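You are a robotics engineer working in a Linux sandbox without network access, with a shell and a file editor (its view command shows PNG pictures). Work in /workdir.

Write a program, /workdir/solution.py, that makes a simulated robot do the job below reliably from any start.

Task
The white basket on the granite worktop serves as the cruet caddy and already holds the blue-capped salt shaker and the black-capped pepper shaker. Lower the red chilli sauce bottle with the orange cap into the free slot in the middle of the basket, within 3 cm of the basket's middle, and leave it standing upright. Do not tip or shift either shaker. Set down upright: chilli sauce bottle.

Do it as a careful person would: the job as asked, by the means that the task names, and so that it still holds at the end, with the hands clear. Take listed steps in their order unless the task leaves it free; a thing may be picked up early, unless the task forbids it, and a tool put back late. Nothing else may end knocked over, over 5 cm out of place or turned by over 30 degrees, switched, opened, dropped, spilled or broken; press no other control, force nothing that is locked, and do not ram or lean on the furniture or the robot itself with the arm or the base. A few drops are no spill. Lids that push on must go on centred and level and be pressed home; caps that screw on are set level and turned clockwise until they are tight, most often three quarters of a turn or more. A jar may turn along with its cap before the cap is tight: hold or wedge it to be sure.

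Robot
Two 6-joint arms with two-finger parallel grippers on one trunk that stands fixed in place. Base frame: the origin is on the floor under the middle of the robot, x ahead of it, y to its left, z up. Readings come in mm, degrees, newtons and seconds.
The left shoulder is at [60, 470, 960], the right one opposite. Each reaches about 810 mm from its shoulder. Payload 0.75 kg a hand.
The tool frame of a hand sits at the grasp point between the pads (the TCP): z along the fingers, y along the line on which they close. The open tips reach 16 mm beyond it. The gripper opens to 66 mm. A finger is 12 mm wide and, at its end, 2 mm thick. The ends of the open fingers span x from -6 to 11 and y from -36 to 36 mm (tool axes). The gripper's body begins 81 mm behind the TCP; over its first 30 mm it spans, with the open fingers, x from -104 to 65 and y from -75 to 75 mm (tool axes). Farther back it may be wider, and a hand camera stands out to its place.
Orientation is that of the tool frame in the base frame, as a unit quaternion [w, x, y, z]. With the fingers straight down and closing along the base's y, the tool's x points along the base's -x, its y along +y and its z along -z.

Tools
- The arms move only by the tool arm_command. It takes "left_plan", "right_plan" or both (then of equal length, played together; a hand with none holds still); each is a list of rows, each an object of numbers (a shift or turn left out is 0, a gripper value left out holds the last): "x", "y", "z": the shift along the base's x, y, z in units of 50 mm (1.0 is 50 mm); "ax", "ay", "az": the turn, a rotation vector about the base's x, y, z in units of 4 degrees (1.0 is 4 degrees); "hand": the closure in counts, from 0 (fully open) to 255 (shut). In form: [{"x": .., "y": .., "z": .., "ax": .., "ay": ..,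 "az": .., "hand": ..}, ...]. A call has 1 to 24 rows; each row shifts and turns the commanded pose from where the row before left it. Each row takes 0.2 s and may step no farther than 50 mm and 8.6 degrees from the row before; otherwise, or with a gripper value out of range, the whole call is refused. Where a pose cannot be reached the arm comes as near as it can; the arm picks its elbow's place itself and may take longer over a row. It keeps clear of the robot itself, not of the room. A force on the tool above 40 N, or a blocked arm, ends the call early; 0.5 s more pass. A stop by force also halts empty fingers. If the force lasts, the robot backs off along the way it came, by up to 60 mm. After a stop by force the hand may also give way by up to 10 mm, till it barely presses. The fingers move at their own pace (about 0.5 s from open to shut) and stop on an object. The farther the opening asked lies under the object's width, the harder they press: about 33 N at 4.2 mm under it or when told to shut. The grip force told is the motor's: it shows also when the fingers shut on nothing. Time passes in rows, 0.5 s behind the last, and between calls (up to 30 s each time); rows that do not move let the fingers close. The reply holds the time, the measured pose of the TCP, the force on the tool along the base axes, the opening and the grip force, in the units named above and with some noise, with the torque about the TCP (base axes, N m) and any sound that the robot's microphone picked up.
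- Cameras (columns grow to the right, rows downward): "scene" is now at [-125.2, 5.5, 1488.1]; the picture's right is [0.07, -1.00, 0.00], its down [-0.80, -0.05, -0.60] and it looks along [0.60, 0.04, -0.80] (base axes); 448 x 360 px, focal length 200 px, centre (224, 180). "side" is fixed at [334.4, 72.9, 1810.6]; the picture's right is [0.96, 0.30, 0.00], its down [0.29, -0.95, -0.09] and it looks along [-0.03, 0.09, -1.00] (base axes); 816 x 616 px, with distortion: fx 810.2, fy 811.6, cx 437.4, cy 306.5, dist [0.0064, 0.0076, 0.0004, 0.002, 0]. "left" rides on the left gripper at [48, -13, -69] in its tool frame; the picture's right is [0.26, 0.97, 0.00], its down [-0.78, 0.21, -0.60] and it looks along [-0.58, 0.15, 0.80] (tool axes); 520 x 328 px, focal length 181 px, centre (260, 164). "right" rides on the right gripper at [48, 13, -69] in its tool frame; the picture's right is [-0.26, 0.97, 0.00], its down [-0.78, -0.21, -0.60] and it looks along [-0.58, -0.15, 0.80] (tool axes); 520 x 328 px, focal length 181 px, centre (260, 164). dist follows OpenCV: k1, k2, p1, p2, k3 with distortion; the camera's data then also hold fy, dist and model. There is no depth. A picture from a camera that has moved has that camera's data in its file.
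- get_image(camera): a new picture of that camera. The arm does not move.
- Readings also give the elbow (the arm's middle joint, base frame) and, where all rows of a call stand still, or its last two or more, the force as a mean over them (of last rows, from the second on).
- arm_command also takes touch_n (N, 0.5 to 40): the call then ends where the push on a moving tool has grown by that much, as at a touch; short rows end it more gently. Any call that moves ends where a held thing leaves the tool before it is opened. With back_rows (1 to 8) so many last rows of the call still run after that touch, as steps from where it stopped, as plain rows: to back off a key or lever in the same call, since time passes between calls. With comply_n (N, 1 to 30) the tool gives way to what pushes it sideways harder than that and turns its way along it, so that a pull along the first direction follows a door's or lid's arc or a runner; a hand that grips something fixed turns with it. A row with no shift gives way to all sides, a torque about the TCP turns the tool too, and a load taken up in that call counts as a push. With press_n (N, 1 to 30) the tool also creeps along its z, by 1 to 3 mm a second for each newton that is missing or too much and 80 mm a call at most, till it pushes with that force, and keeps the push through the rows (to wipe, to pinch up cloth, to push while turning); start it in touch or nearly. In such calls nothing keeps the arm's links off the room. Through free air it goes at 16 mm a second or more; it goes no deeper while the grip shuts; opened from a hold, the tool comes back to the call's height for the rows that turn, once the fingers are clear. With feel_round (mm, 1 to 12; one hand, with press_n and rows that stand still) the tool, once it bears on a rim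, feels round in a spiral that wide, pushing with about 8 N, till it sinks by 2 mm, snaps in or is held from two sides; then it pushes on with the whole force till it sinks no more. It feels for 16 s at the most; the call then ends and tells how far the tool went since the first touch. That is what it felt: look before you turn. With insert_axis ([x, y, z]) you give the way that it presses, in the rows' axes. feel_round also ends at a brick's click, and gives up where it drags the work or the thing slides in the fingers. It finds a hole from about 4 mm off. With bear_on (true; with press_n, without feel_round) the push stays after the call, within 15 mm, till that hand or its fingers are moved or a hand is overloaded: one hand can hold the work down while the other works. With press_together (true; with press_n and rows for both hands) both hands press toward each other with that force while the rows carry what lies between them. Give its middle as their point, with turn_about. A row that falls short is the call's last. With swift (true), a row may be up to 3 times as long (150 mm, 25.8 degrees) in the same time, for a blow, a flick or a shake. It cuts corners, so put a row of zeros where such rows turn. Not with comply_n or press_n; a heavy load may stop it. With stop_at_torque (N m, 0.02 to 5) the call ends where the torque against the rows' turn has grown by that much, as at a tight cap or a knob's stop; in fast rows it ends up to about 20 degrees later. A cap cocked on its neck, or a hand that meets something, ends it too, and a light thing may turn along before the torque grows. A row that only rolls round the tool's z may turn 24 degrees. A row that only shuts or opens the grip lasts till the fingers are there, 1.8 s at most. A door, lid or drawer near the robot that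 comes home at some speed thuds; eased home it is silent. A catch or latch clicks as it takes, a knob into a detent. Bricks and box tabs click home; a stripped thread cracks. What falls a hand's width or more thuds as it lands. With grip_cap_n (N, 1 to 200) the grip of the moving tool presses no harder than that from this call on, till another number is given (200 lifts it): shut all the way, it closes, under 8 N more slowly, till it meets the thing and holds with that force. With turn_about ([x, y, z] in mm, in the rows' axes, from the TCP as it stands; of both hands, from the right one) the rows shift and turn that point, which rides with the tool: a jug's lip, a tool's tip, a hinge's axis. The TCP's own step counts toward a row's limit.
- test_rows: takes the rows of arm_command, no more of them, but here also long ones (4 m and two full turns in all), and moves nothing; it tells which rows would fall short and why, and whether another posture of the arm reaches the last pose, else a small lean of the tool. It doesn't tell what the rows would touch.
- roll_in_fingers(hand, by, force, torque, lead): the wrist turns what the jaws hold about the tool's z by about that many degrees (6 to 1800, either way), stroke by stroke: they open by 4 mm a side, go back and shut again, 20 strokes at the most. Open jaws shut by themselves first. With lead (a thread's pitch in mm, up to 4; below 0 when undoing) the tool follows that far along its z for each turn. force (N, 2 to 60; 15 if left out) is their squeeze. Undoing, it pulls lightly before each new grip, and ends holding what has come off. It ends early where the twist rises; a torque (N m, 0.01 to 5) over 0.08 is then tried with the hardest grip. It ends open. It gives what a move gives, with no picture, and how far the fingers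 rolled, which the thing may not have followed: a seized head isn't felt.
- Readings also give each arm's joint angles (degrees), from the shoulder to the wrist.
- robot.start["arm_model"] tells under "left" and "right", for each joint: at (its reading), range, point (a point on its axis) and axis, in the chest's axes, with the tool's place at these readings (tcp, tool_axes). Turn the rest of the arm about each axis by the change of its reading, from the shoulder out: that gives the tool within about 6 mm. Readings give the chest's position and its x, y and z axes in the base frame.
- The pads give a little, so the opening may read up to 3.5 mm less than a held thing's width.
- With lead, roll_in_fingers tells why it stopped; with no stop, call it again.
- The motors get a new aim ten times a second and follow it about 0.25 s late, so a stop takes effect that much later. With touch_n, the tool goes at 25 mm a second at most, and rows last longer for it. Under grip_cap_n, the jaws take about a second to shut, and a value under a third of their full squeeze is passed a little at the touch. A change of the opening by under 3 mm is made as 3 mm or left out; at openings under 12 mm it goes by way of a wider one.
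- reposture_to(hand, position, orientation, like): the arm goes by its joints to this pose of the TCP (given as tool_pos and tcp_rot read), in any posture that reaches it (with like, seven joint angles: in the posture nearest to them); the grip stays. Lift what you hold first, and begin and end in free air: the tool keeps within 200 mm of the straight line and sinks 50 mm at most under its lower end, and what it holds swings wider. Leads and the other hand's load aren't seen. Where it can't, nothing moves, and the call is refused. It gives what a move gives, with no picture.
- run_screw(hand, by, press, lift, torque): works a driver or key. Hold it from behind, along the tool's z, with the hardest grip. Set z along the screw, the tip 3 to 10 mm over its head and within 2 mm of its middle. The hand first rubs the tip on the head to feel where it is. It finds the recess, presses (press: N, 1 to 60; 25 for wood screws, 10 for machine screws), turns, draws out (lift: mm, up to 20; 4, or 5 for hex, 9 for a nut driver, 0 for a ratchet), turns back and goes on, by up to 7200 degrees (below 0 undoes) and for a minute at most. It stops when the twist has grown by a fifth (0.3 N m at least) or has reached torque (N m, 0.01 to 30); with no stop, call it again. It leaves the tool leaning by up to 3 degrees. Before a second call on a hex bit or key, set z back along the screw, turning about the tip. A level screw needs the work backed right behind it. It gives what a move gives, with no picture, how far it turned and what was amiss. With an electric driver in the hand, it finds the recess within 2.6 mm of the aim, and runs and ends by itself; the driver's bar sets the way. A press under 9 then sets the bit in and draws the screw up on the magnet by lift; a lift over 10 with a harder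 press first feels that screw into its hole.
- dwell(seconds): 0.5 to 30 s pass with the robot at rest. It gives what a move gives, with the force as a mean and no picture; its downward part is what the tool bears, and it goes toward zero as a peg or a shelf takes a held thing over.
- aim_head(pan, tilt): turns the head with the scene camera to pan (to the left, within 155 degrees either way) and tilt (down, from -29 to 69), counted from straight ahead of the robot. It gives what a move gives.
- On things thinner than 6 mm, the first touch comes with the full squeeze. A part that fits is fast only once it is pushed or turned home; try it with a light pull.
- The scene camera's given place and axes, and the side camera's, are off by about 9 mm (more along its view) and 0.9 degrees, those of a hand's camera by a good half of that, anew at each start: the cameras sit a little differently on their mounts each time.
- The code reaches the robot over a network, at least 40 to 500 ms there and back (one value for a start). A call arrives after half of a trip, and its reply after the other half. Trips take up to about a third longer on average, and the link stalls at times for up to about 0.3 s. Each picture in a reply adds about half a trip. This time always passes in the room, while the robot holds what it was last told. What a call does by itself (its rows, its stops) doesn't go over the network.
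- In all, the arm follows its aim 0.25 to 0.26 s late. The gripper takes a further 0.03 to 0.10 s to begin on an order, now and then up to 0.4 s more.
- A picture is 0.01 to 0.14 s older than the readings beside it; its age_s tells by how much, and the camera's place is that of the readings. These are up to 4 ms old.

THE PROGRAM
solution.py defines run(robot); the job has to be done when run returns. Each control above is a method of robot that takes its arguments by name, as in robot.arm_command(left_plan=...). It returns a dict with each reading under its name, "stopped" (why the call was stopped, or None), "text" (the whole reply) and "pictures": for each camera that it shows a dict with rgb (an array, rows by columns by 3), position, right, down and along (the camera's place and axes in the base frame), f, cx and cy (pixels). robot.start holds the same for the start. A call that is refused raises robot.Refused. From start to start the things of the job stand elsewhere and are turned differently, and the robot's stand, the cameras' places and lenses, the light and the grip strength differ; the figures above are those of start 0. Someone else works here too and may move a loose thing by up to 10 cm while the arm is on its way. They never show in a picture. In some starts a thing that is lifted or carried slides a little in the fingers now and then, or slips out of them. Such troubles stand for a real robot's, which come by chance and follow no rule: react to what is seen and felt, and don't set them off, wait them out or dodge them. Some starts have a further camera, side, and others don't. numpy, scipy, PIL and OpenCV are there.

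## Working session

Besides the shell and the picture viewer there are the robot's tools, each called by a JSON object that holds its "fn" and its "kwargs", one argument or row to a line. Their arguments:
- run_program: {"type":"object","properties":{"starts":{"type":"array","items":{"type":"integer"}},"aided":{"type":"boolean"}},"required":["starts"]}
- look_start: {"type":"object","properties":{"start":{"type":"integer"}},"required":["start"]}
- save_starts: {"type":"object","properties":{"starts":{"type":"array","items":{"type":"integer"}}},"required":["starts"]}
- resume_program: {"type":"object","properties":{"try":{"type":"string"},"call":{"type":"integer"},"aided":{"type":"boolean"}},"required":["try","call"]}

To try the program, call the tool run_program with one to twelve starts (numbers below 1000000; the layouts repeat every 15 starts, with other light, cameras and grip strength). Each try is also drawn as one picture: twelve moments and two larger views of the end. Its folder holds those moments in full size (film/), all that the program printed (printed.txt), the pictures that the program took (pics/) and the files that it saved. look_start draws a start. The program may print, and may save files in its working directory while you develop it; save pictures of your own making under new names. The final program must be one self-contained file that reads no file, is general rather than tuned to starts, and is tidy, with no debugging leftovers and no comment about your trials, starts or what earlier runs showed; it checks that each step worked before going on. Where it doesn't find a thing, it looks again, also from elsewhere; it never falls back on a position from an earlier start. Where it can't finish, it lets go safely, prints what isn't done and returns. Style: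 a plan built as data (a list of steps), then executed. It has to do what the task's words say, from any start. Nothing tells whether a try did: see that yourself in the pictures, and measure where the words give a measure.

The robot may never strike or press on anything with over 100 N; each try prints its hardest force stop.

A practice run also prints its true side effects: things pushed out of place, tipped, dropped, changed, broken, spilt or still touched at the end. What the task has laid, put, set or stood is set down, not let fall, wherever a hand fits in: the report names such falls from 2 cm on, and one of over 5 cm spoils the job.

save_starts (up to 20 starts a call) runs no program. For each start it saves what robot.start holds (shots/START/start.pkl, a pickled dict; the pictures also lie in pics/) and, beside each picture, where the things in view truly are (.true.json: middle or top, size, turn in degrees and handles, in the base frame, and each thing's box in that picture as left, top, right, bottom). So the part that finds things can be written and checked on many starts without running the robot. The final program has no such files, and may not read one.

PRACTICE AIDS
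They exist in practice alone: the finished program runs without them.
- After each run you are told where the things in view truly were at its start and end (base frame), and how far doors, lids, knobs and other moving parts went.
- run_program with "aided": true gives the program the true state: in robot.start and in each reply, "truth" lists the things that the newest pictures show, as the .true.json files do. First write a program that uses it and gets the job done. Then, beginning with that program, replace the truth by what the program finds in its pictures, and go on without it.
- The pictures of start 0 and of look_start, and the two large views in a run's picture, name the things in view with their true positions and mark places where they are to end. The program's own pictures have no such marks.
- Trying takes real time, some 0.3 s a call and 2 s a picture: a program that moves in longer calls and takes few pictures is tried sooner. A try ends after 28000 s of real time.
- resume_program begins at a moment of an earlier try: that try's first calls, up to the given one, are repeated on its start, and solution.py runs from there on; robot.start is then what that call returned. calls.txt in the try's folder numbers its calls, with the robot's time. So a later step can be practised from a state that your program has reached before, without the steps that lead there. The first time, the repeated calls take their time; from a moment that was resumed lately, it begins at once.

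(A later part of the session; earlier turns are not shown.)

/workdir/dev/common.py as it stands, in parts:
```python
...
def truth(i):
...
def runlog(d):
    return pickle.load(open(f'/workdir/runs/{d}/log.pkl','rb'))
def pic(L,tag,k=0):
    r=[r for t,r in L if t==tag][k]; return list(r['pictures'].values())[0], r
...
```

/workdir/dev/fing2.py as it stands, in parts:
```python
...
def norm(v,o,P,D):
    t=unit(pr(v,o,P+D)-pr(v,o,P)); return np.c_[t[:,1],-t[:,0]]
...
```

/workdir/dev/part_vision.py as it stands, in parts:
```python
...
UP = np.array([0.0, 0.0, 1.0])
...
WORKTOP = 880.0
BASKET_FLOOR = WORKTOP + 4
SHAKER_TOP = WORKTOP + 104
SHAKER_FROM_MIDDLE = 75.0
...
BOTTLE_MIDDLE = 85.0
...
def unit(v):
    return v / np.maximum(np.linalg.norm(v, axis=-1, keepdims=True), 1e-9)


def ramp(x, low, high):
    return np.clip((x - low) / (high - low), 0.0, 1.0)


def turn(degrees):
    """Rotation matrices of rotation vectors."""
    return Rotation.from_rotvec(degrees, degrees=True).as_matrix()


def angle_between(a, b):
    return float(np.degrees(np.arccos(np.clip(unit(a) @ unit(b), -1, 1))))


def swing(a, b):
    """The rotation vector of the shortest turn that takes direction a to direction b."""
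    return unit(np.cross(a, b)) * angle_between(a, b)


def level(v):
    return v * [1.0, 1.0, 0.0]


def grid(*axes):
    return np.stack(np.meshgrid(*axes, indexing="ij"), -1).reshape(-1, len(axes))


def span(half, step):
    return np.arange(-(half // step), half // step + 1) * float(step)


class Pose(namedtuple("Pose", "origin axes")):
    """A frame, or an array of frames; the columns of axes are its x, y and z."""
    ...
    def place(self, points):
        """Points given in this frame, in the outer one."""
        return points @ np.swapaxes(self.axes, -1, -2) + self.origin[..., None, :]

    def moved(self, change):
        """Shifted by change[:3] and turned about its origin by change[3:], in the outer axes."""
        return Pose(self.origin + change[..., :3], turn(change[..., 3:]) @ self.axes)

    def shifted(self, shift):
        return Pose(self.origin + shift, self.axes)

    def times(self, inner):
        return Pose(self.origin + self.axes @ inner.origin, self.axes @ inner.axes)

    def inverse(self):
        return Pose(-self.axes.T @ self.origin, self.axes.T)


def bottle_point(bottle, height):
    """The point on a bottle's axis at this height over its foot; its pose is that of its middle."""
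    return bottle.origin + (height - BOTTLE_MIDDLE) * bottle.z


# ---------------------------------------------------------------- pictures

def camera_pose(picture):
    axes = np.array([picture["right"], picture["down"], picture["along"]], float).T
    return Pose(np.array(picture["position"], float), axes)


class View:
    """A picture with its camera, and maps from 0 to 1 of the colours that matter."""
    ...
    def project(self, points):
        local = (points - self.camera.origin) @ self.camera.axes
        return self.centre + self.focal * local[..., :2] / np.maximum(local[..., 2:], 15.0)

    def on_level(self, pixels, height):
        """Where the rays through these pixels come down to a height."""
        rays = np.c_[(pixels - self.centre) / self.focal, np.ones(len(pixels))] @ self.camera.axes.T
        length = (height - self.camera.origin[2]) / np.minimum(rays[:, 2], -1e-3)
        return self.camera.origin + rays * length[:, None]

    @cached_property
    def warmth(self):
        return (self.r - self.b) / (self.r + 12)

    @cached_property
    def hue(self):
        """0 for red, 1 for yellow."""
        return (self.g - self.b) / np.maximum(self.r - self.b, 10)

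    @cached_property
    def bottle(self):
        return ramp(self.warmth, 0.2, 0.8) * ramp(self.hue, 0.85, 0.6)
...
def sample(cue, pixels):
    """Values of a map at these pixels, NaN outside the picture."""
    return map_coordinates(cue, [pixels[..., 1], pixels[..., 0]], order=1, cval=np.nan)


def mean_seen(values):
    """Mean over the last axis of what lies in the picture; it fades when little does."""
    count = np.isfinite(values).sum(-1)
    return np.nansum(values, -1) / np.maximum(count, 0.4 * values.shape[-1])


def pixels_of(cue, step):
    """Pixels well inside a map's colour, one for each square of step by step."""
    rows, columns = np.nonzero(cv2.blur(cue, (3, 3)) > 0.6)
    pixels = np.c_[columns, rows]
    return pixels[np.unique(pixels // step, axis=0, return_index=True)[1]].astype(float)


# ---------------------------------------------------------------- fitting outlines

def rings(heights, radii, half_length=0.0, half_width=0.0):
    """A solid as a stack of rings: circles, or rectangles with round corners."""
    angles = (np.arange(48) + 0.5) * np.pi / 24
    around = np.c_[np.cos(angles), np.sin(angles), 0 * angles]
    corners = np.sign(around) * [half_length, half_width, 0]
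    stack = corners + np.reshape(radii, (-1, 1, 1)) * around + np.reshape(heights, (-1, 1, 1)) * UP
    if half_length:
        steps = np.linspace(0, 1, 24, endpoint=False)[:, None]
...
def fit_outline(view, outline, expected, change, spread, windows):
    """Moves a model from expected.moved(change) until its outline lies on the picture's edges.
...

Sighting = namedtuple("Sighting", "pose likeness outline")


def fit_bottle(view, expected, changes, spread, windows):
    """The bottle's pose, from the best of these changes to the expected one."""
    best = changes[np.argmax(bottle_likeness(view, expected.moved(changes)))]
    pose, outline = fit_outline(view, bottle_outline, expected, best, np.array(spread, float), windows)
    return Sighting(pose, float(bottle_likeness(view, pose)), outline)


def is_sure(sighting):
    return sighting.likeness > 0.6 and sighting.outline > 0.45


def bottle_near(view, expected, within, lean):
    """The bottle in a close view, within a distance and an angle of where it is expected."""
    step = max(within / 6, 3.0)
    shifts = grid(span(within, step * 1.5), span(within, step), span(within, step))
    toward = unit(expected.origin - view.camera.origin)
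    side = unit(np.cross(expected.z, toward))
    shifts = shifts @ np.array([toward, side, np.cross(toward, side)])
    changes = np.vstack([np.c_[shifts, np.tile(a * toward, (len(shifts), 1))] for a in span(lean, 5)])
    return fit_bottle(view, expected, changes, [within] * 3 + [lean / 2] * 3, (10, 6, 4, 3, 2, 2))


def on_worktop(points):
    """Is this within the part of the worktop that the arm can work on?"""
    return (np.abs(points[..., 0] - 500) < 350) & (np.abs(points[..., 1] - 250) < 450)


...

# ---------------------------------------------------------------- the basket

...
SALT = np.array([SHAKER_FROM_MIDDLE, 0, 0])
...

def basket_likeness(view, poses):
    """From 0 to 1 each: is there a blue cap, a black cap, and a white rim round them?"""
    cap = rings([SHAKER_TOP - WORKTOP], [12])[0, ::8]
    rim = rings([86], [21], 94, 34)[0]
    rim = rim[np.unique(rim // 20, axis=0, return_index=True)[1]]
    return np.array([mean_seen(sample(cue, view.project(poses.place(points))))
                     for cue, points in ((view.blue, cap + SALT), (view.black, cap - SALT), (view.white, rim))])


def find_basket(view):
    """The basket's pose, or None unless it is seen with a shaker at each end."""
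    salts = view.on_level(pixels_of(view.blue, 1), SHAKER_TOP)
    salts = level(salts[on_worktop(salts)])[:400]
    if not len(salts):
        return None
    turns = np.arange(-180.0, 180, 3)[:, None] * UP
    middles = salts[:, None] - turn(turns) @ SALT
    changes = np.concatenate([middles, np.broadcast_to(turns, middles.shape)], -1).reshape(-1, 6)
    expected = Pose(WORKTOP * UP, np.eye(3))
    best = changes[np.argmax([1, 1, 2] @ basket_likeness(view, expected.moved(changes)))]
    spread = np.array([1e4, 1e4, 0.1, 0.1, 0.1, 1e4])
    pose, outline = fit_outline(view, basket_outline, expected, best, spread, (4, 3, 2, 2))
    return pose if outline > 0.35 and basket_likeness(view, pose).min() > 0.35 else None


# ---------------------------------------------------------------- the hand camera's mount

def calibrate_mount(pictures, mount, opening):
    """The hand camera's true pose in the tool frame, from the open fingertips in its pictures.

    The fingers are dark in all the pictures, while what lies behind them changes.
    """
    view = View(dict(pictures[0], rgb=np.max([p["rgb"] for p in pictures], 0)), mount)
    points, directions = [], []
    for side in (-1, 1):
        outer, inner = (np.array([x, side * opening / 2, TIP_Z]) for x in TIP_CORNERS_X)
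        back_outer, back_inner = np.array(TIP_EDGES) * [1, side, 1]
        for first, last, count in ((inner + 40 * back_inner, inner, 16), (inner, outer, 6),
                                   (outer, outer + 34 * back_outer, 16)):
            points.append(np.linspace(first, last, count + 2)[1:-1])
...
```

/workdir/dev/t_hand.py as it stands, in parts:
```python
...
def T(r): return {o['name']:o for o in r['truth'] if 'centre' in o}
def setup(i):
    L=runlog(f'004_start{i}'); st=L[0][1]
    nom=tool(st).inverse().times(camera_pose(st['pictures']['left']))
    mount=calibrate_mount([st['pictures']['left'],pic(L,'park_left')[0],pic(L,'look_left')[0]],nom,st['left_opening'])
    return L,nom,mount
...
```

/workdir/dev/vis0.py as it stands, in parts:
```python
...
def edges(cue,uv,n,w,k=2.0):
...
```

```bash
cd /workdir/dev; python - <<'E'
s=open('part_vision.py').read()
s=s.replace('''    @cached_property
    def white(self):
        return ramp(self.warmth, 0.5, -0.05) * ramp(self.b, 50, 150)
''','''    @cached_property
    def white(self):
        return ramp((self.rgb / np.percentile(self.rgb, 97, axis=(0, 1))).min(2), 0.3, 0.75)
''')
a=s.index('def on_worktop'); b=s.index('# ---------------------------------------------------------------- the basket')
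s=s[:a]+'''def spots_of(view, cue, step, height):
    """Where the rays to a map's colour come down to a height, over the worktop near the robot."""
    spots = level(view.on_level(pixels_of(cue, step), height))
    return spots[(np.abs(spots - WORK_AREA_MIDDLE) <= WORK_AREA_HALF).all(1)]


def bottle_standing(view, floor=WORKTOP):
    """The bottle, taken to stand upright somewhere."""
    spots = spots_of(view, view.red, 1, floor + 115)
    if not len(spots):
        return UNSEEN
    spots = (spots[:, None] + grid(span(24, 8), span(8, 8), [0])).reshape(-1, 3)
    spots = 4 * np.unique(np.round(spots / 4), axis=0)
    expected = Pose((floor + BOTTLE_MIDDLE) * UP, np.eye(3))
    return fit_bottle(view, expected, np.c_[spots, 0 * spots], SLIDING, FAR_WINDOWS)


def bottle_level_with(view, expected, within):
    """The bottle in a far view, taken to have the height and the lean of the expected pose."""
    changes = grid(span(within, 3), span(within, 3), [0], [0], [0], [0])
    return fit_bottle(view, expected, changes, SLIDING, FAR_WINDOWS)


'''+s[b:]
s=s.replace('''Sighting = namedtuple("Sighting", "pose likeness outline")
''','''Sighting = namedtuple("Sighting", "pose likeness outline")
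UNSEEN = Sighting(None, 0.0, 0.0)
''')
s=s.replace('''def is_sure(sighting):
    return sighting.likeness > 0.6 and sighting.outline > 0.45
''','''def is_sure(sighting):
    return sighting.likeness > 0.55 and sighting.outline > 0.42
''')
s=s.replace('''# ---------------------------------------------------------------- fitting outlines
''','''# ---------------------------------------------------------------- fitting outlines

# How far a fit may shift and turn a thing, and how many pixels from its outline it seeks edges.
SLIDING = np.array([1e4, 1e4, 0.1, 0.1, 0.1, 0.1])
SLIDING_AND_TURNING = np.array([1e4, 1e4, 0.1, 0.1, 0.1, 1e4])
FAR_WINDOWS = (4, 3, 2, 2)
CLOSE_WINDOWS = (12, 8, 5, 3, 2, 2)

''')
s=s.replace("[within] * 3 + [lean / 2] * 3, (10, 6, 4, 3, 2, 2))","[within] * 3 + [lean / 2] * 3, CLOSE_WINDOWS)")
a=s.index('def basket_likeness'); b=s.index("# ---------------------------------------------------------------- the hand camera's mount")
s=s[:a]+'''def basket_likeness(view, poses):
    """From 0 to 1 each: is there a blue cap, a black cap, and a white rim round them?

    What the bottle hides counts half.
    """
    cap = rings([SHAKER_TOP - WORKTOP - 3], [11])[0, ::8]
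    rim = rings([86], [21], 94, 34)[0]
    rim = rim[np.unique(rim // 20, axis=0, return_index=True)[1]]
    hidden = 0.5 * np.maximum(view.red, view.orange)
    return np.array([mean_seen(sample(np.maximum(cue, hidden), view.project(poses.place(points))))
                     for cue, points in ((view.blue, cap + SALT), (view.black, cap - SALT), (view.white, rim))])


def find_basket(view):
    """The basket's pose, or None unless it is seen with a shaker at each end."""
    turns = np.arange(-180.0, 180, 3)[:, None] * UP
    expected = Pose(WORKTOP * UP, np.eye(3))
    for cue in (view.blue, np.maximum(view.red, view.orange)):
        salts = spots_of(view, cue, 2, SHAKER_TOP)[:500]
        if not len(salts):
            continue
        middles = salts[:, None] - turn(turns) @ SALT
        changes = np.concatenate([middles, np.broadcast_to(turns, middles.shape)], -1).reshape(-1, 6)
        best = changes[np.argmax([1, 1, 2] @ basket_likeness(view, expected.moved(changes)))]
        pose, outline = fit_outline(view, basket_outline, expected, best, SLIDING_AND_TURNING, FAR_WINDOWS)
        if outline > 0.45 and (basket_likeness(view, pose) > [0.35, 0.35, 0.55]).all():
            return pose
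    return None


def in_basket_axes(basket, point):
    return (point - basket.origin) @ basket.axes


def is_in_basket(basket, point):
    return bool((np.abs(in_basket_axes(basket, point)[:2]) < BASKET_HALF).all())


'''+s[b:]
s=s.replace('''BASKET_FLOOR = WORKTOP + 4
''','''WORK_AREA_MIDDLE = np.array([500.0, 250.0, 0.0])
WORK_AREA_HALF = np.array([330.0, 450.0, 0.0])
BASKET_HALF = np.array([120.0, 60.0])
BASKET_FLOOR = WORKTOP + 4
''')
open('part_vision.py','w').write(s)
E
cat > part_motion.py <<'E'


# ---------------------------------------------------------------- the arm

SHOULDER = np.array([60.0, 470.0, 960.0])
HAND_LENGTH = 200.0  # from the wrist to the grasp point
WRIST_REACH = 585.0
WRIST_NEAREST = 70.0  # to the upright axis through the shoulder
ROW_KEYS = ("x", "y", "z", "ax", "ay", "az")
ROW_UNITS = np.array([50.0, 50.0, 50.0, 4.0, 4.0, 4.0])
ROW_SECONDS = 0.2
MOST_ROWS = 24
OPEN, SHUT = 0, 255


class Setback(Exception):
    """A step didn't work out; the job begins again with a fresh look."""


def read_pose(reading, hand):
    w, x, y, z = reading[f"{hand}_tcp_rot"]
    return Pose(np.array(reading[f"{hand}_tool_pos"], float), Rotation.from_quat([x, y, z, w]).as_matrix())


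def change_between(start, target):
    rotation = Rotation.from_matrix(target.axes @ start.axes.T).as_rotvec(degrees=True)
    return np.r_[target.origin - start.origin, rotation]


def eased_rows(change, speed):
    """Rows that make this shift and turn, at a mean speed in mm/s, and then come to rest."""
    count = max(np.linalg.norm(change[:3]) / (speed * ROW_SECONDS), np.linalg.norm(change[3:]) / 5, 1)
    shares = -np.diff(np.cos(np.linspace(0, np.pi, int(np.ceil(count)) + 1))) / 2
    return [dict(zip(ROW_KEYS, (share * change / ROW_UNITS).tolist())) for share in shares] + [{}]


def heading_to(point):
    return unit(level(point - SHOULDER))


def hand_at(point, pitch):
    """The hand at a point, facing away from the shoulder and down by pitch, closing sideways."""
    heading = heading_to(point)
    z = heading * np.cos(np.radians(pitch)) - UP * np.sin(np.radians(pitch))
    y = np.cross(UP, heading)
    return Pose(point, np.c_[np.cross(y, z), y, z])


def out_of_reach(pose):
    """By how much the wrist would lie outside the arm's range."""
    wrist = pose.origin - HAND_LENGTH * pose.z - SHOULDER
    return max(np.linalg.norm(wrist) - WRIST_REACH, WRIST_NEAREST - wrist @ heading_to(pose.origin), 0.0)


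class Arm:
    """The left arm, with the cameras.

    The hand's true turn and height differ from their readings. Both are learnt from the
    standing bottle, and all poses here are corrected for them.
    """

    def __init__(self, robot):
        self.robot = robot
        self.reading = robot.start
        self.askew = np.eye(3)
        self.higher = 0.0
        picture = robot.start["pictures"]["left"]
        self.nominal_mount = read_pose(robot.start, "left").inverse().times(camera_pose(picture))
        self.mount = self.nominal_mount
        self.finger_pictures = []
        self.learn_mount(picture)

    @property
    def tool(self):
        pose = read_pose(self.reading, "left")
        return Pose(pose.origin + self.higher * UP, pose.axes @ self.askew)

    @property
    def opening(self):
        return self.reading["left_opening"]

    def play(self, rows, hand="left", **options):
        """Plays rows; returns why they were stopped, or None."""
        for first in range(0, len(rows), MOST_ROWS):
            self.reading = self.robot.arm_command(**{f"{hand}_plan": rows[first:first + MOST_ROWS]}, **options)
            if self.reading["stopped"]:
                break
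        return self.reading["stopped"]

    def move(self, target, within, speed=110.0, tries=3):
        """Goes to a pose, and makes up for what the soft joints leave undone."""
        for _ in range(tries):
            change = change_between(self.tool, target)
            if np.linalg.norm(change[:3]) < within and np.linalg.norm(change[3:]) < max(1.5, within / 3):
                return
            stopped = self.play(eased_rows(change, speed))
            if stopped:
                raise Setback(stopped)
        missed = np.linalg.norm(target.origin - self.tool.origin)
        if missed > within + 20:
            raise Setback(f"the hand stays {missed:.0f} mm short of its aim")

    def grip(self, closure):
        self.play([{"hand": closure}, {}, {}])

    def aim_head(self, pan, tilt):
        self.reading = self.robot.aim_head(pan=pan, tilt=tilt)

    def picture(self, camera):
        return self.robot.get_image(camera=camera)["pictures"][camera]

    def learn_mount(self, picture):
        if self.opening > 64 and len(self.finger_pictures) < 5:
            self.finger_pictures.append(picture)
            if len(self.finger_pictures) >= 3:
                self.mount = calibrate_mount(self.finger_pictures, self.nominal_mount, self.opening) or self.mount

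    def hand_view(self):
        picture = self.picture("left")
        self.learn_mount(picture)
        return View(picture, self.tool.times(self.mount))

    def learn_from_standing(self, bottle, floor):
        """Corrects the hand's pose so that this bottle stands upright on the floor; returns it so."""
        in_hand = self.tool.inverse().times(bottle)
        axes = self.tool.axes
        self.askew = self.askew @ axes.T @ turn(swing(bottle.z, UP)) @ axes
        self.higher += floor - bottle_point(self.tool.times(in_hand), 0)[2]
        return self.tool.times(in_hand)


# ---------------------------------------------------------------- the steps

PARK = np.array([300.0, 400.0, 1170.0])
RIGHT_PARK = np.array([330.0, -400.0, 1130.0])
CLEAR_HEIGHT = 1130.0  # for an empty hand over everything on the worktop
CARRY_HEIGHT = SHAKER_TOP + 32  # for the bottle's foot
GRIP_HEIGHT = 153.0  # over the bottle's foot, at the collar and the cap
GRIP_DEPTH = 3.0
HELD_OPENINGS = (20.0, 52.0)
PITCHES = (45, 40, 50, 35, 55, 30, 60, 25)
HEAD_AIMS = ((15, 45), (28, 40), (2, 52), (15, 33))


class Job:
    """What is known so far."""

    def __init__(self, robot):
        self.arm = Arm(robot)
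        self.bottle = None
        self.basket = None
        self.surveyed = None  # the bottle's place in the picture that gave the basket's
        self.pitch = PITCHES[0]
        self.in_hand = None  # the held bottle's pose in the tool frame
        self.taken_from = None  # where its foot stood
        self.carry_height = CARRY_HEIGHT

    @property
    def foot(self):
        return bottle_point(self.arm.tool.times(self.in_hand), 0)

    def is_holding(self):
        return self.in_hand is not None and HELD_OPENINGS[0] < self.arm.opening < HELD_OPENINGS[1]

    def floor_under(self, point):
        return BASKET_FLOOR if is_in_basket(self.basket, point) else WORKTOP


def at_height(point, height):
    return level(point) + height * UP


def grip_pose(job, back=0.0, up=0.0):
    """The hand's pose for the grip, or so far behind and above it."""
    point = bottle_point(job.bottle, GRIP_HEIGHT)
    axes = turn(swing(UP, job.bottle.z)) @ hand_at(point, job.pitch).axes
    return Pose(point + GRIP_DEPTH * axes[:, 2] - back * heading_to(point) + up * UP, axes)


def carry_pose(job, foot):
    """The hand's pose that holds the bottle upright with its foot at this point."""
    axes = hand_at(foot, job.pitch).axes
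    axes = turn(swing(axes @ job.in_hand.z, UP)) @ axes
    return Pose(foot - axes @ bottle_point(job.in_hand, 0), axes)


def check_hold(job):
    """Makes sure that the bottle is still held, and sees how it sits in the fingers."""
    if not job.is_holding():
        raise Setback("the bottle isn't in the fingers")
    sighting = bottle_near(job.arm.hand_view(), job.arm.tool.times(job.in_hand), 18, 10)
    if not is_sure(sighting):
        raise Setback("the bottle doesn't sit in the fingers as it did")
    job.bottle = sighting.pose
    job.in_hand = job.arm.tool.inverse().times(sighting.pose)


def carry(job, foot, within):
    job.arm.move(carry_pose(job, foot), within, speed=70)
    check_hold(job)


def sink_to(job, foot, beyond=0.0):
    """Lowers the held bottle gently, until its foot is at this point or bears on something."""
    for _ in range(4):
        before = job.foot[2]
        change = change_between(job.arm.tool, carry_pose(job, foot - beyond * UP))
        stopped = job.arm.play(eased_rows(change, 22), touch_n=5)
        check_hold(job)
        above = job.foot[2] - foot[2]
        if above < (2 if beyond else 12) or (stopped and above < 5):
            return
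        if before - job.foot[2] < 2:
            break
    if above > 8:
        raise Setback(f"the bottle is held up {above:.0f} mm too high")


def clear_view(job):
    arm = job.arm
    right = read_pose(arm.reading, "right").origin
    if right[1] > RIGHT_PARK[1] + 100:
        for shift in (max(CLEAR_HEIGHT - right[2], 0) * UP, level(RIGHT_PARK - right)):
            if arm.play(eased_rows(np.r_[shift, 0, 0, 0], 120), hand="right"):
                raise Setback("the right arm can't get out of the way")
    if arm.opening < 64:
        arm.grip(OPEN)
    arm.move(arm.tool.shifted(max(CLEAR_HEIGHT - arm.tool.origin[2], 0) * UP), 15)
    arm.move(hand_at(PARK, PITCHES[0]), 25)


def far_views(job):
    """Views of the whole worktop, one after another."""
    for aim in HEAD_AIMS:
        job.arm.aim_head(*aim)
        yield View(job.arm.picture("scene"))
    if "side" in job.arm.robot.start["pictures"]:
        yield View(job.arm.picture("side"))


def see_both(job):
    """The poses of the bottle and the basket, from one picture."""
    for view in far_views(job):
        basket, sighting = find_basket(view), bottle_standing(view)
        if basket and is_sure(sighting):
            if is_in_basket(basket, sighting.pose.origin):
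                sighting = bottle_standing(view, BASKET_FLOOR)
            return sighting.pose, basket
    raise Setback("the bottle and the basket with its shakers aren't both to be seen")


def survey(job):
    job.bottle, job.basket = see_both(job)
    job.surveyed = job.bottle.origin
    job.arm.hand_view()
    grip = bottle_point(job.bottle, GRIP_HEIGHT)
    points = [grip - 80 * heading_to(grip) + 70 * UP, grip, at_height(grip, CARRY_HEIGHT + GRIP_HEIGHT),
              at_height(job.basket.origin, CARRY_HEIGHT + GRIP_HEIGHT + 15)]
    job.pitch = min(PITCHES, key=lambda pitch: max(out_of_reach(hand_at(point, pitch)) for point in points))


def approach(job, back, up, search, within):
    """Brings the open hand to a pose short of the grip, steered by the hand camera."""
    arm = job.arm
    for _ in range(4):
        arm.move(grip_pose(job, back, up), within, speed=110 if back > 50 else 50, tries=2)
        sighting = bottle_near(arm.hand_view(), job.bottle, search, 10)
        if not is_sure(sighting):
            raise Setback("the bottle isn't where it was")
        job.bottle = sighting.pose
        if angle_between(job.bottle.z, UP) < 12:
            job.bottle = arm.learn_from_standing(job.bottle, job.floor_under(job.surveyed))
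        missed = np.linalg.norm(grip_pose(job, back, up).origin - arm.tool.origin)
        if missed < 1.5 * within:
            return
    if missed > 2 * within:
        raise Setback(f"the hand stays {missed:.0f} mm off its way to the bottle")


def grip(job):
    arm = job.arm
    in_basket = is_in_basket(job.basket, job.surveyed)
    job.carry_height = BASKET_FLOOR + 20 if in_basket else CARRY_HEIGHT
    job.basket = job.basket.shifted(level(job.bottle.origin - job.surveyed))
    job.taken_from = bottle_point(job.bottle, 0)
    arm.grip(SHUT)
    job.in_hand = arm.tool.inverse().times(job.bottle)
    check_hold(job)


def lift(job):
    carry(job, at_height(job.foot, job.carry_height), 10)


def slot(job, height):
    return at_height(job.basket.origin, height)


def carry_over_slot(job):
    carry(job, slot(job, job.carry_height), 12)


def see_slot(job):
    """Places the basket relative to the held bottle; False unless a picture shows them both."""
    for view in far_views(job):
        basket, sighting = find_basket(view), bottle_level_with(view, job.bottle, 45)
        if basket and is_sure(sighting):
            job.basket = basket.shifted(level(job.bottle.origin - sighting.pose.origin))
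            return True
    return False


def line_up(job, within):
    """Brings the bottle's foot over the basket's middle."""
    for _ in range(5):
        if job.carry_height == CARRY_HEIGHT and not see_slot(job):
            carry(job, at_height(PARK + [60, -60, 0], CARRY_HEIGHT), 25)
            if not see_slot(job):
                raise Setback("the basket isn't to be seen")
        missed = np.linalg.norm(level(job.basket.origin - job.foot))
        if missed < within:
            return
        carry(job, slot(job, job.carry_height), 5)
    if missed > 2 * within:
        raise Setback(f"the bottle stays {missed:.0f} mm off the slot")


def lower(job, over_floor):
    if job.foot[2] > BASKET_FLOOR + over_floor + 15:
        sink_to(job, slot(job, BASKET_FLOOR + over_floor))


def set_down(job):
    sink_to(job, slot(job, BASKET_FLOOR), beyond=16)


def let_go(job):
    job.arm.grip(OPEN)
    job.in_hand = None
    if job.arm.opening < 60:
        raise Setback("the fingers don't open")


def withdraw(job, back=75, up=70):
    tool = job.arm.tool
    job.arm.move(tool.shifted(up * UP - back * heading_to(tool.origin)), 20, speed=70)


def check_upright(job, lean):
    sighting = bottle_near(job.arm.hand_view(), job.bottle, 30, 10)
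    if not is_sure(sighting) or angle_between(sighting.pose.z, UP) > lean:
        raise Setback("the bottle doesn't stand upright where it was set down")


def check_centred(job, within):
    bottle, basket = see_both(job)
    missed = np.linalg.norm(level(bottle.origin - basket.origin))
    if missed > within:
        raise Setback(f"the bottle stands {missed:.0f} mm from the basket's middle")
    print(f"The bottle stands upright between the shakers, {missed:.0f} mm from the basket's middle.")


def put_back(job):
    """Stands a bottle that is still held where it was taken from."""
    if not job.is_holding():
        return
    if np.linalg.norm(level(job.taken_from - job.foot)) > 25:
        lift(job)
        carry(job, at_height(job.taken_from, job.carry_height), 10)
    sink_to(job, job.taken_from, beyond=16)


def withdraw_if_low(job):
    if job.arm.tool.origin[2] < CLEAR_HEIGHT - 30:
        withdraw(job)


# ---------------------------------------------------------------- the plan

Step = namedtuple("Step", "name action settings", defaults=[{}])

PLAN = [
    Step("clear the view", clear_view),
    Step("find the bottle and the basket", survey),
    Step("look at the bottle", approach, dict(back=80, up=70, search=45, within=20)),
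    Step("come close to it", approach, dict(back=44, up=24, search=18, within=7)),
    Step("put the fingers round its top", approach, dict(back=0, up=0, search=15, within=2.5)),
    Step("grip it", grip),
    Step("lift it", lift),
    Step("carry it over the slot", carry_over_slot),
    Step("line it up with the slot", line_up, dict(within=6)),
    Step("lower it between the shakers", lower, dict(over_floor=45)),
    Step("set it down", set_down),
    Step("let go", let_go),
    Step("withdraw the hand", withdraw),
    Step("check that it stands upright", check_upright, dict(lean=6)),
    Step("take the hand clear", clear_view),
    Step("check that it stands in the middle", check_centred, dict(within=20)),
]

BACK_OFF = [
    Step("put the bottle back", put_back),
    Step("let go", let_go),
    Step("withdraw the hand", withdraw_if_low),
]

ATTEMPTS = 8


def attempt(job, step):
    """Does one step; tells whether it worked."""
    try:
        step.action(job, **step.settings)
        return True
    except (Setback, job.arm.robot.Refused) as trouble:
        print(f"Couldn't {step.name}: {trouble}.")
        return False


def run(robot):
    job = Job(robot)
    for _ in range(ATTEMPTS):
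        if all(attempt(job, step) for step in PLAN):
            return
        for step in BACK_OFF:
            attempt(job, step)
    attempt(job, PLAN[0])
    print("Not done: the bottle isn't known to stand upright in the middle of the basket.")
E
cat > dev_tail.py <<'E'


# DEV LOGGING
import pickle as _pk, time as _tm
_run, _attempt = run, attempt
_LOG = []
_CUR = ["start"]
class _Spy:
    def __init__(s, r): s._r = r; s.start = r.start; s.Refused = r.Refused; _LOG.append(("start", dict(r.start)))
    def __getattr__(s, n):
        f = getattr(s._r, n)
        def g(**k):
            r = f(**k); d = dict(r); d["call"] = (n, k); _LOG.append((_CUR[0], d)); return r
        return g
def attempt(job, step):
    _CUR[0] = step.name; n0 = len(_LOG); t0 = _tm.process_time()
    ok = _attempt(job, step)
    f = lambda v: None if v is None else np.round(v, 1).tolist()
    _LOG.append(("state", dict(step=step.name, ok=ok, t=job.arm.reading["clock"], calls=len(_LOG) - n0, cpu=_tm.process_time() - t0,
        tool=f(job.arm.tool.origin), tool_axes=job.arm.tool.axes, mount=tuple(job.arm.mount), opening=job.arm.opening, pitch=job.pitch, higher=job.arm.higher, askew=job.arm.askew,
        bottle=job.bottle and tuple(job.bottle), basket=job.basket and tuple(job.basket), in_hand=job.in_hand and tuple(job.in_hand))))
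    return ok
def run(robot):
    try: _run(_Spy(robot))
    finally: _pk.dump(_LOG, open("log.pkl", "wb"))
E
cat > build.sh <<'E'
#!/bin/sh
cd /workdir/dev
if [ "$1" = final ]; then cat part_vision.py part_motion.py > ../solution.py; else cat part_vision.py part_motion.py dev_tail.py $2 > ../solution.py; fi
python -m py_compile ../solution.py && python -m pyflakes ../solution.py 2>/dev/null; wc -l ../solution.py
E
chmod +x build.sh; ./build.sh; python t_align.py | cut -c1-200
cat > t_fin.py <<'E'
from t_hand import *
import part_vision as pv
for i in range(1,13):
    L=runlog(f'004_start{i}'); K=np.array(truth(i)['white basket']['centre']); line=f'{i:2d}'
    for t in ('park','lift','over','back'):
        p,r=pic(L,t+'_scene'); v=View(p); t0=time.time(); k=find_basket(v); dt=time.time()-t0
        line+=f' | {t} '+('None' if k is None else f'{(k.origin-K)[:2]} {np.round(basket_likeness(v,k)*100).astype(int)} {fit_outline(v,basket_outline,k,np.zeros(6),SLIDING,(2,))[1]:.2f} {dt:.1f}s')
    s=bottle_standing(v,884)
    if k and 'chilli sauce bottle' in T(r): line+=f" rel {(s.pose.origin-k.origin-T(r)['chilli sauce bottle']['centre']+K)[:2]} {s.likeness:.2f} {s.outline:.2f}"
    print(line)
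E
python t_fin.py
```

```text
896 ../solution.py
 1 park like 0.90 out 0.83 bask [89. 88. 89.] rel [ 4.5 -0.4] | over dz -0.2 tilt 3/3 A [4.5 0.6] B [-2.1  1.4] 0.68 0.60 | half dz -0.4 tilt 3/3 A [ 3.7 -0.6] B [1.7 0.7] 0.65 0.61 
 2 park like 0.86 out 0.89 bask [98. 93. 92.] rel [-0.6 -0.9] | over dz 0.6 tilt 7/7 A [0.7 0.8] B [-2.2 -1.7] 0.68 0.65 | half dz 1.6 tilt 7/6 A [0.  1.2] B [ 0.6 -0.6] 0.67 0.69 
 3 park like 0.93 out 0.90 bask [100.  92.  86.] rel [-3.8 -0.8] | over dz 0.8 tilt 8/7 A [-5.4  0.6] B [1.1 2.4] 0.69 0.63 | half dz 0.8 tilt 7/6 A [-5.   1.6] B [0.7 2.3] 0.71 0.59 
 4 park like 0.79 out 0.97 bask [97. 91. 88.] rel [1.6 0.8] 
 5 park like 0.86 out 0.79 bask [92. 90. 94.] rel [-3.4 -0.1] | over dz -0.8 tilt 2/3 A [-3.5 -3. ] B [1.2 2.4] 0.65 0.54 | half dz -0.5 tilt 2/2 A [-4.1 -2.2] B [-0.7  1.1] 0.67 0.62 
 6 park like 0.93 out 0.79 bask [100.  95.  82.] rel [5.4 1.7] 
 7 park like 0.89 out 0.94 bask [78. 90. 95.] rel [-3.7  3.5] 
 8 park like 0.85 out 0.93 bask [100.  49.  86.] rel [7.3 6.7] | over dz -1.1 tilt 4/3 A [5.2 4.1] B [-7.  -0.6] 0.69 0.66 | half dz -1.0 tilt 3/3 A [4.2 4.8] B [-3.9 -0.1] 0.68 0.65 
 9 park like 0.92 out 0.83 bask [91. 93. 88.] rel [1.5 0.2] | over dz 0.9 tilt 6/5 A [0.2 0.7] B [-1.7 -0.8] 0.73 0.73 | half dz 0.8 tilt 6/4 A [0.5 0.1] B [ 0.1 -0.7] 0.73 0.74 
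10 park like 0.84 out 0.89 bask [84. 92. 92.] rel [-3.   3.1] | over dz 0.0 tilt 5/4 A [-3.3  2.8] B [2.8 2. ] 0.66 0.60 | half dz 0.1 tilt 4/4 A [-3.8  2.8] B [1.6 2.6] 0.65 0.62 
11 park like 0.93 out 0.80 bask [83. 94. 85.] rel [ 3.1 -0.1] | over dz 2.2 tilt 5/5 A [-1.8 -3.7] B [ 3.5 -0.3] 0.73 0.61 | half dz 1.1 tilt 5/5 A [-1.7 -2.3] B [2.1 1.3] 0.69 0.62 
12 park like 0.87 out 0.94 bask [99. 94. 95.] rel [-2.5 -0.1] | over dz 0.9 tilt 8/6 A [-5.1 -0.2] B [-0.7 -1.7] 0.66 0.75 | half dz 0.7 tilt 8/6 A [-3.9  0.5] B [ 0.9 -1. ] 0.64 0.69 
[-1.   0.5] [3.5 2.2] [-0.1  0.5] [2.5 1.4]
 1 | park [23.2  4.3] [89 88 89] 0.64 0.1s | lift None | over [22.4  3.7] [93 93 82] 0.61 0.1s | back [22.2  4. ] [90 92 72] 0.64 0.1s rel [0.7 0.7] 0.89 0.66
 2 | park [-9.9  6.7] [98 93 92] 0.71 0.1s | lift None | over [-9.9  6.5] [99 93 83] 0.70 0.1s | back [-9.8  6.1] [91 93 71] 0.61 0.1s rel [-0.6  0.9] 0.88 0.70
 3 | park [-22.2  -0.5] [100  92  86] 0.79 0.1s | lift [-22.1  -0.9] [100  92  83] 0.73 0.1s | over [-22.1  -0.4] [100  94  78] 0.78 0.1s | back [-22.5   0.1] [100  93  75] 0.74 0.1s rel [-0.4 -1.1] 0.92 0.67
 4 | park [-2.   0.4] [97 91 88] 0.66 0.1s | lift None | over [-1.9  0.6] [97 94 87] 0.68 0.1s | back [-2.   0.4] [46 93 72] 0.57 0.1s rel [-5.4 -2.2] 0.78 0.97
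 5 | park [-17.    4.2] [92 90 94] 0.76 0.1s | lift [-14.8   3.5] [42 94 68] 0.56 0.1s | over [-15.8   3.4] [95 93 89] 0.77 0.1s | back [-16.9   4.1] [49 92 84] 0.68 0.1s rel [-1.1 -0.7] 0.92 0.69
 6 | park [24.4 11. ] [100  95  82] 0.68 0.1s | lift [23.2 17.8] [95 80 59] 0.58 0.1s | over [24.2 11.2] [100  95  85] 0.67 0.1s | back [23.1 11.7] [89 95 70] 0.64 0.1s rel [-7.5 -2.5] 0.91 0.86
 7 | park [-7.6  0.4] [78 90 95] 0.76 0.1s | lift [-6.9 -0.8] [80 86 91] 0.69 0.1s | over [-7.1  0.3] [77 89 93] 0.76 0.1s | back None
 8 | park [ 1.2 17.1] [100  49  86] 0.58 0.1s | lift None | over [-4.1 14.1] [100  92  83] 0.54 0.1s | back [-4.2 16.7] [100  84  75] 0.55 0.1s rel [ 0.8 -2.3] 0.84 0.70
 9 | park [2.6 9.9] [91 93 88] 0.62 0.1s | lift [2.3 9.9] [86 94 76] 0.62 0.1s | over [2.8 9.4] [93 94 83] 0.61 0.1s | back [2.5 9.3] [90 93 84] 0.63 0.1s rel [0.4 0.5] 0.94 0.69
10 | park [-11.6   9.7] [84 92 92] 0.79 0.1s | lift [-10.8  10.2] [50 91 78] 0.50 0.1s | over [-11.2   9.4] [83 92 89] 0.78 0.1s | back [-11.1   9.5] [79 91 77] 0.74 0.1s rel [-2.9 -1.1] 0.87 0.69
11 | park [ 1.5 -9.4] [83 94 85] 0.79 0.1s | lift [ 1.7 -8.1] [51 93 67] 0.80 0.1s | over [  1.1 -10. ] [82 95 76] 0.77 0.1s | back [ 1.  -9.8] [76 94 68] 0.80 0.1s rel [-1.8  0.1] 0.91 0.58
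12 | park [-9.6 -3.2] [99 94 95] 0.83 0.1s | lift [-9.3 -3.8] [99 93 82] 0.75 0.1s | over [-9.7 -3.4] [99 92 87] 0.77 0.1s | back [-9.8 -2.8] [98 94 85] 0.79 0.1s rel [0.  0.4] 0.85 0.68
```

{"fn": "run_program", "kwargs": {
  "starts": [100,101,102,103]
}}

```text
start 100: the program ran to its end; ended at 130 s after 103 calls; force stops 0; side effects: chilli sauce bottle tipped; chilli sauce bottle was dropped, not set down; picture: runs/005_start100/film.png
truly, at the start (base frame, mm): chilli sauce bottle middle [357.0, 185.0, 964.0], turned -58.0 degrees; white basket top [501.0, 145.0, 884.0], turned -90.0 degrees; salt shaker middle [501.0, 220.0, 932.0], turned -90.0 degrees; pepper shaker middle [501.0, 70.0, 932.0], turned -90.0 degrees; lid middle [357.0, 185.0, 1043.0], turned -58.0 degrees; salt flip cap middle [499.0, 220.0, 982.0], turned to -0.0 degrees (shut 0.0, open 125.0); pepper flip cap middle [499.0, 70.0, 982.0], turned to -0.0 degrees (shut 0.0, open 125.0); white basket middle [501.0, 145.0, 925.0], turned -90.0 degrees; lid middle [745.0, 445.0, 1102.0], turned -95.0 degrees; oats jar middle [745.0, 445.0, 996.0], turned -95.0 degrees; soap dish middle [700.0, 650.0, 1218.0], turned -90.0 degrees
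truly, at the end (base frame, mm): chilli sauce bottle middle [135.0, 526.0, 24.0], turned -18.0 degrees; white basket top [501.0, 145.0, 884.0], turned -90.0 degrees; salt shaker middle [501.0, 220.0, 932.0], turned -90.0 degrees; pepper shaker middle [501.0, 70.0, 932.0], turned -90.0 degrees; yellow plate middle [480.0, -470.0, 895.0], turned -90.0 degrees; salt flip cap middle [499.0, 220.0, 982.0], turned to -0.0 degrees (shut 0.0, open 125.0); lemon reamer middle [480.0, -665.0, 915.0], turned -90.0 degrees; tap spout middle [668.0, -289.0, 968.0], turned to 0.0 degrees (shut -25.0, open 20.0); steel scourer middle [375.0, -735.0, 896.0], turned -90.0 degrees; white basket middle [501.0, 145.0, 925.0], turned -90.0 degrees; tap lever middle [740.0, -380.0, 997.0], turned to -0.0 degrees (shut 0.0, open 28.0); pepper flip cap middle [499.0, 70.0, 982.0], turned to -0.0 degrees (shut 0.0, open 125.0)
truly, parts that move: salt flip cap turns from 0 (shut) to 125 (open) degrees: -0 at the start, -0 to -0 on the way, -0 at the end; pepper flip cap turns from 0 (shut) to 125 (open) degrees: -0 at the start, -0 to -0 on the way, -0 at the end; tap spout turns from -25 (shut) to 20 (open) degrees: 0 at the start, 0 to 0 on the way, 0 at the end; tap lever turns from 0 (shut) to 28 (open) degrees: -0 at the start, -0 to -0 on the way, -0 at the end
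Couldn't lower it between the shakers: the bottle is held up 88 mm too high.
Couldn't put the bottle back: the bottle is held up 127 mm too high.
Couldn't find the bottle and the basket: the bottle and the basket with its shakers aren't both to be seen.
Couldn't find the bottle and the basket: the bottle and the basket with its shakers aren't both to be seen.
Couldn't find the bottle and the basket: the bottle and the basket with its shakers aren't both to be seen.
Couldn't find the bottle and the basket: the bottle and the basket with its shakers aren't both to be seen.
Couldn't find the bottle and the basket: the bottle and the basket with its shakers aren't both to be seen.
Couldn't find the bottle and the basket: the bottle and the basket with its shakers aren't both to be seen.
Couldn't find the bottle and the basket: the bottle and the basket with its shakers aren't both to be seen.
Not done: the bottle isn't known to stand upright in the middle of the basket.

start 101: the program ran to its end; ended at 110 s after 110 calls; force stops 0; side effects: chilli sauce bottle tipped; chilli sauce bottle was dropped, not set down; picture: runs/005_start101/film.png
truly, at the start (base frame, mm): chilli sauce bottle middle [495.0, 64.0, 964.0], turned 66.0 degrees; white basket top [639.0, 221.0, 884.0], turned -90.0 degrees; salt shaker middle [639.0, 296.0, 932.0], turned -90.0 degrees; pepper shaker middle [639.0, 146.0, 932.0], turned -90.0 degrees; lid middle [495.0, 64.0, 1043.0], turned 66.0 degrees; pepper flip cap middle [637.0, 146.0, 982.0], turned to -0.0 degrees (shut 0.0, open 125.0); salt flip cap middle [637.0, 296.0, 982.0], turned to -0.0 degrees (shut 0.0, open 125.0); white basket middle [639.0, 221.0, 925.0], turned -90.0 degrees
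truly, at the end (base frame, mm): chilli sauce bottle middle [511.0, 207.0, 904.0], turned -152.0 degrees; white basket top [639.0, 221.0, 884.0], turned -90.0 degrees; salt shaker middle [639.0, 296.0, 932.0], turned -90.0 degrees; pepper shaker middle [639.0, 146.0, 932.0], turned -90.0 degrees; yellow plate middle [480.0, -470.0, 895.0], turned -90.0 degrees; lid middle [473.0, 277.0, 904.0], turned -152.0 degrees; lemon reamer middle [480.0, -665.0, 915.0], turned -90.0 degrees; tap spout middle [668.0, -289.0, 968.0], turned to 0.0 degrees (shut -25.0, open 20.0); salt flip cap middle [637.0, 296.0, 982.0], turned to -0.0 degrees (shut 0.0, open 125.0); steel scourer middle [375.0, -735.0, 896.0], turned -90.0 degrees; tap lever middle [740.0, -380.0, 997.0], turned to -0.0 degrees (shut 0.0, open 28.0)
truly, parts that move: pepper flip cap turns from 0 (shut) to 125 (open) degrees: -0 at the start, -0 to -0 on the way, -0 at the end; salt flip cap turns from 0 (shut) to 125 (open) degrees: -0 at the start, -0 to -0 on the way, -0 at the end; tap spout turns from -25 (shut) to 20 (open) degrees: 0 at the start, 0 to 0 on the way, 0 at the end; tap lever turns from 0 (shut) to 28 (open) degrees: -0 at the start, -0 to -0 on the way, -0 at the end; left window catch slides from 0 (shut) to 12 (open) mm: -0 at the start, -0 to -0 on the way, -0 at the end; left sliding window slides from 0 (shut) to 380 (open) mm: 0 at the start, 0 to 0 on the way, 0 at the end
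Couldn't lower it between the shakers: the bottle is held up 87 mm too high.
Couldn't put the bottle back: the bottle is held up 129 mm too high.
Couldn't find the bottle and the basket: the bottle and the basket with its shakers aren't both to be seen.
Couldn't find the bottle and the basket: the bottle and the basket with its shakers aren't both to be seen.
Couldn't find the bottle and the basket: the bottle and the basket with its shakers aren't both to be seen.
Couldn't find the bottle and the basket: the bottle and the basket with its shakers aren't both to be seen.
Couldn't find the bottle and the basket: the bottle and the basket with its shakers aren't both to be seen.
Couldn't find the bottle and the basket: the bottle and the basket with its shakers aren't both to be seen.
Couldn't find the bottle and the basket: the bottle and the basket with its shakers aren't both to be seen.
Not done: the bottle isn't known to stand upright in the middle of the basket.

start 102: the program ran to its end; ended at 446 s after 302 calls; force stops 0; side effects: chilli sauce bottle was dropped, not set down; chilli sauce bottle was let fall 10 cm into its place; picture: runs/005_start102/film.png
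truly, at the start (base frame, mm): chilli sauce bottle middle [292.0, 236.0, 964.0], turned -67.0 degrees; white basket top [539.0, 245.0, 884.0], turned -90.0 degrees; salt shaker middle [539.0, 320.0, 932.0], turned -90.0 degrees; pepper shaker middle [539.0, 170.0, 932.0], turned -90.0 degrees; lid middle [292.0, 236.0, 1043.0], turned -67.0 degrees; lemon reamer middle [480.0, -565.0, 915.0], turned -90.0 degrees; yellow plate middle [480.0, -370.0, 895.0], turned -90.0 degrees; steel scourer middle [375.0, -635.0, 896.0], turned -90.0 degrees; salt flip cap middle [537.0, 320.0, 982.0], turned to -0.0 degrees (shut 0.0, open 125.0); white basket middle [539.0, 245.0, 925.0], turned -90.0 degrees; pepper flip cap middle [537.0, 170.0, 982.0], turned to -0.0 degrees (shut 0.0, open 125.0); yellow cup middle [420.0, -745.0, 905.0], turned -90.0 degrees; plate stand middle [720.0, -470.0, 948.0], turned -90.0 degrees; patterned plate middle [754.0, -470.0, 1003.0], turned -90.0 degrees; vinegar bottle middle [565.0, -815.0, 1004.0], turned -110.0 degrees; tap lever middle [740.0, -280.0, 997.0], turned to -0.0 degrees (shut 0.0, open 28.0)
truly, at the end (base frame, mm): chilli sauce bottle middle [263.0, 260.0, 964.0], turned -75.0 degrees; white basket top [539.0, 245.0, 884.0], turned -90.0 degrees; salt shaker middle [539.0, 320.0, 932.0], turned -90.0 degrees; pepper shaker middle [539.0, 170.0, 932.0], turned -90.0 degrees; lemon reamer middle [480.0, -565.0, 915.0], turned -90.0 degrees; lid middle [263.0, 260.0, 1043.0], turned -75.0 degrees; yellow plate middle [480.0, -370.0, 895.0], turned -90.0 degrees; steel scourer middle [375.0, -635.0, 896.0], turned -90.0 degrees; yellow cup middle [420.0, -745.0, 905.0], turned -90.0 degrees; salt flip cap middle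 [537.0, 320.0, 982.0], turned to -0.0 degrees (shut 0.0, open 125.0); plate stand middle [720.0, -470.0, 948.0], turned -90.0 degrees; patterned plate middle [754.0, -470.0, 1003.0], turned -90.0 degrees; pepper flip cap middle [537.0, 170.0, 982.0], turned to -0.0 degrees (shut 0.0, open 125.0); white basket middle [539.0, 245.0, 925.0], turned -90.0 degrees; vinegar bottle middle [565.0, -815.0, 1004.0], turned -110.0 degrees; tap lever middle [740.0, -280.0, 997.0], turned to -0.0 degrees (shut 0.0, open 28.0)
truly, parts that move: salt flip cap turns from 0 (shut) to 125 (open) degrees: -0 at the start, -0 to -0 on the way, -0 at the end; pepper flip cap turns from 0 (shut) to 125 (open) degrees: -0 at the start, -0 to -0 on the way, -0 at the end; tap lever turns from 0 (shut) to 28 (open) degrees: -0 at the start, -0 to -0 on the way, -0 at the end; tap spout turns from -25 (shut) to 20 (open) degrees: 0 at the start, 0 to 0 on the way, 0 at the end
Couldn't lower it between the shakers: the bottle is held up 92 mm too high.
Couldn't lower it between the shakers: the bottle is held up 78 mm too high.
Couldn't lower it between the shakers: the bottle is held up 61 mm too high.
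Couldn't lower it between the shakers: the bottle is held up 83 mm too high.
Couldn't lower it between the shakers: the bottle is held up 70 mm too high.
Couldn't put the bottle back: the bottle is held up 124 mm too high.
Couldn't lower it between the shakers: the bottle is held up 83 mm too high.
Couldn't lower it between the shakers: the bottle is held up 67 mm too high.
Couldn't put the bottle back: the bottle is held up 81 mm too high.
Couldn't lower it between the shakers: the bottle is held up 86 mm too high.
Not done: the bottle isn't known to stand upright in the middle of the basket.

start 103: the program ran to its end; ended at 113 s after 83 calls; force stops 0; side effects: none; picture: runs/005_start103/film.png
truly, at the start (base frame, mm): chilli sauce bottle middle [385.0, 124.0, 964.0], turned 151.0 degrees; white basket top [496.0, 195.0, 884.0], turned -90.0 degrees; salt shaker middle [496.0, 270.0, 932.0], turned -90.0 degrees; pepper shaker middle [496.0, 120.0, 932.0], turned -90.0 degrees; lid middle [385.0, 124.0, 1043.0], turned 151.0 degrees; salt flip cap middle [494.0, 270.0, 982.0], turned to -0.0 degrees (shut 0.0, open 125.0); pepper flip cap middle [494.0, 120.0, 982.0], turned to -0.0 degrees (shut 0.0, open 125.0); white basket middle [496.0, 195.0, 925.0], turned -90.0 degrees; lid middle [745.0, 495.0, 1102.0], turned -95.0 degrees; oats jar middle [745.0, 495.0, 996.0], turned -95.0 degrees; tap spout middle [668.0, -239.0, 968.0], turned to 0.0 degrees (shut -25.0, open 20.0); soap dish middle [700.0, 700.0, 1218.0], turned -90.0 degrees
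truly, at the end (base frame, mm): chilli sauce bottle middle [486.0, 191.0, 968.0], turned 175.0 degrees; white basket top [496.0, 195.0, 884.0], turned -90.0 degrees; salt shaker middle [496.0, 270.0, 932.0], turned -90.0 degrees; pepper shaker middle [496.0, 120.0, 932.0], turned -90.0 degrees; yellow plate middle [480.0, -420.0, 895.0], turned -90.0 degrees; salt flip cap middle [494.0, 270.0, 982.0], turned to -0.0 degrees (shut 0.0, open 125.0); lid middle [486.0, 191.0, 1047.0], turned 175.0 degrees; lemon reamer middle [480.0, -615.0, 915.0], turned -90.0 degrees; steel scourer middle [375.0, -685.0, 896.0], turned -90.0 degrees; white basket middle [496.0, 195.0, 925.0], turned -90.0 degrees; pepper flip cap middle [494.0, 120.0, 982.0], turned to -0.0 degrees (shut 0.0, open 125.0); tap spout middle [668.0, -239.0, 968.0], turned to 0.0 degrees (shut -25.0, open 20.0); tap lever middle [740.0, -330.0, 997.0], turned to -0.0 degrees (shut 0.0, open 28.0); patterned plate middle [754.0, -520.0, 1003.0], turned -90.0 degrees
truly, parts that move: salt flip cap turns from 0 (shut) to 125 (open) degrees: -0 at the start, -0 to -0 on the way, -0 at the end; pepper flip cap turns from 0 (shut) to 125 (open) degrees: -0 at the start, -0 to -0 on the way, -0 at the end; tap spout turns from -25 (shut) to 20 (open) degrees: 0 at the start, 0 to 0 on the way, 0 at the end; tap lever turns from 0 (shut) to 28 (open) degrees: -0 at the start, -0 to -0 on the way, -0 at the end
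Couldn't lower it between the shakers: the bottle is held up 83 mm too high.
Couldn't put the bottle back: the bottle is held up 130 mm too high.
The bottle stands upright between the shakers, 11 mm from the basket's middle.
```

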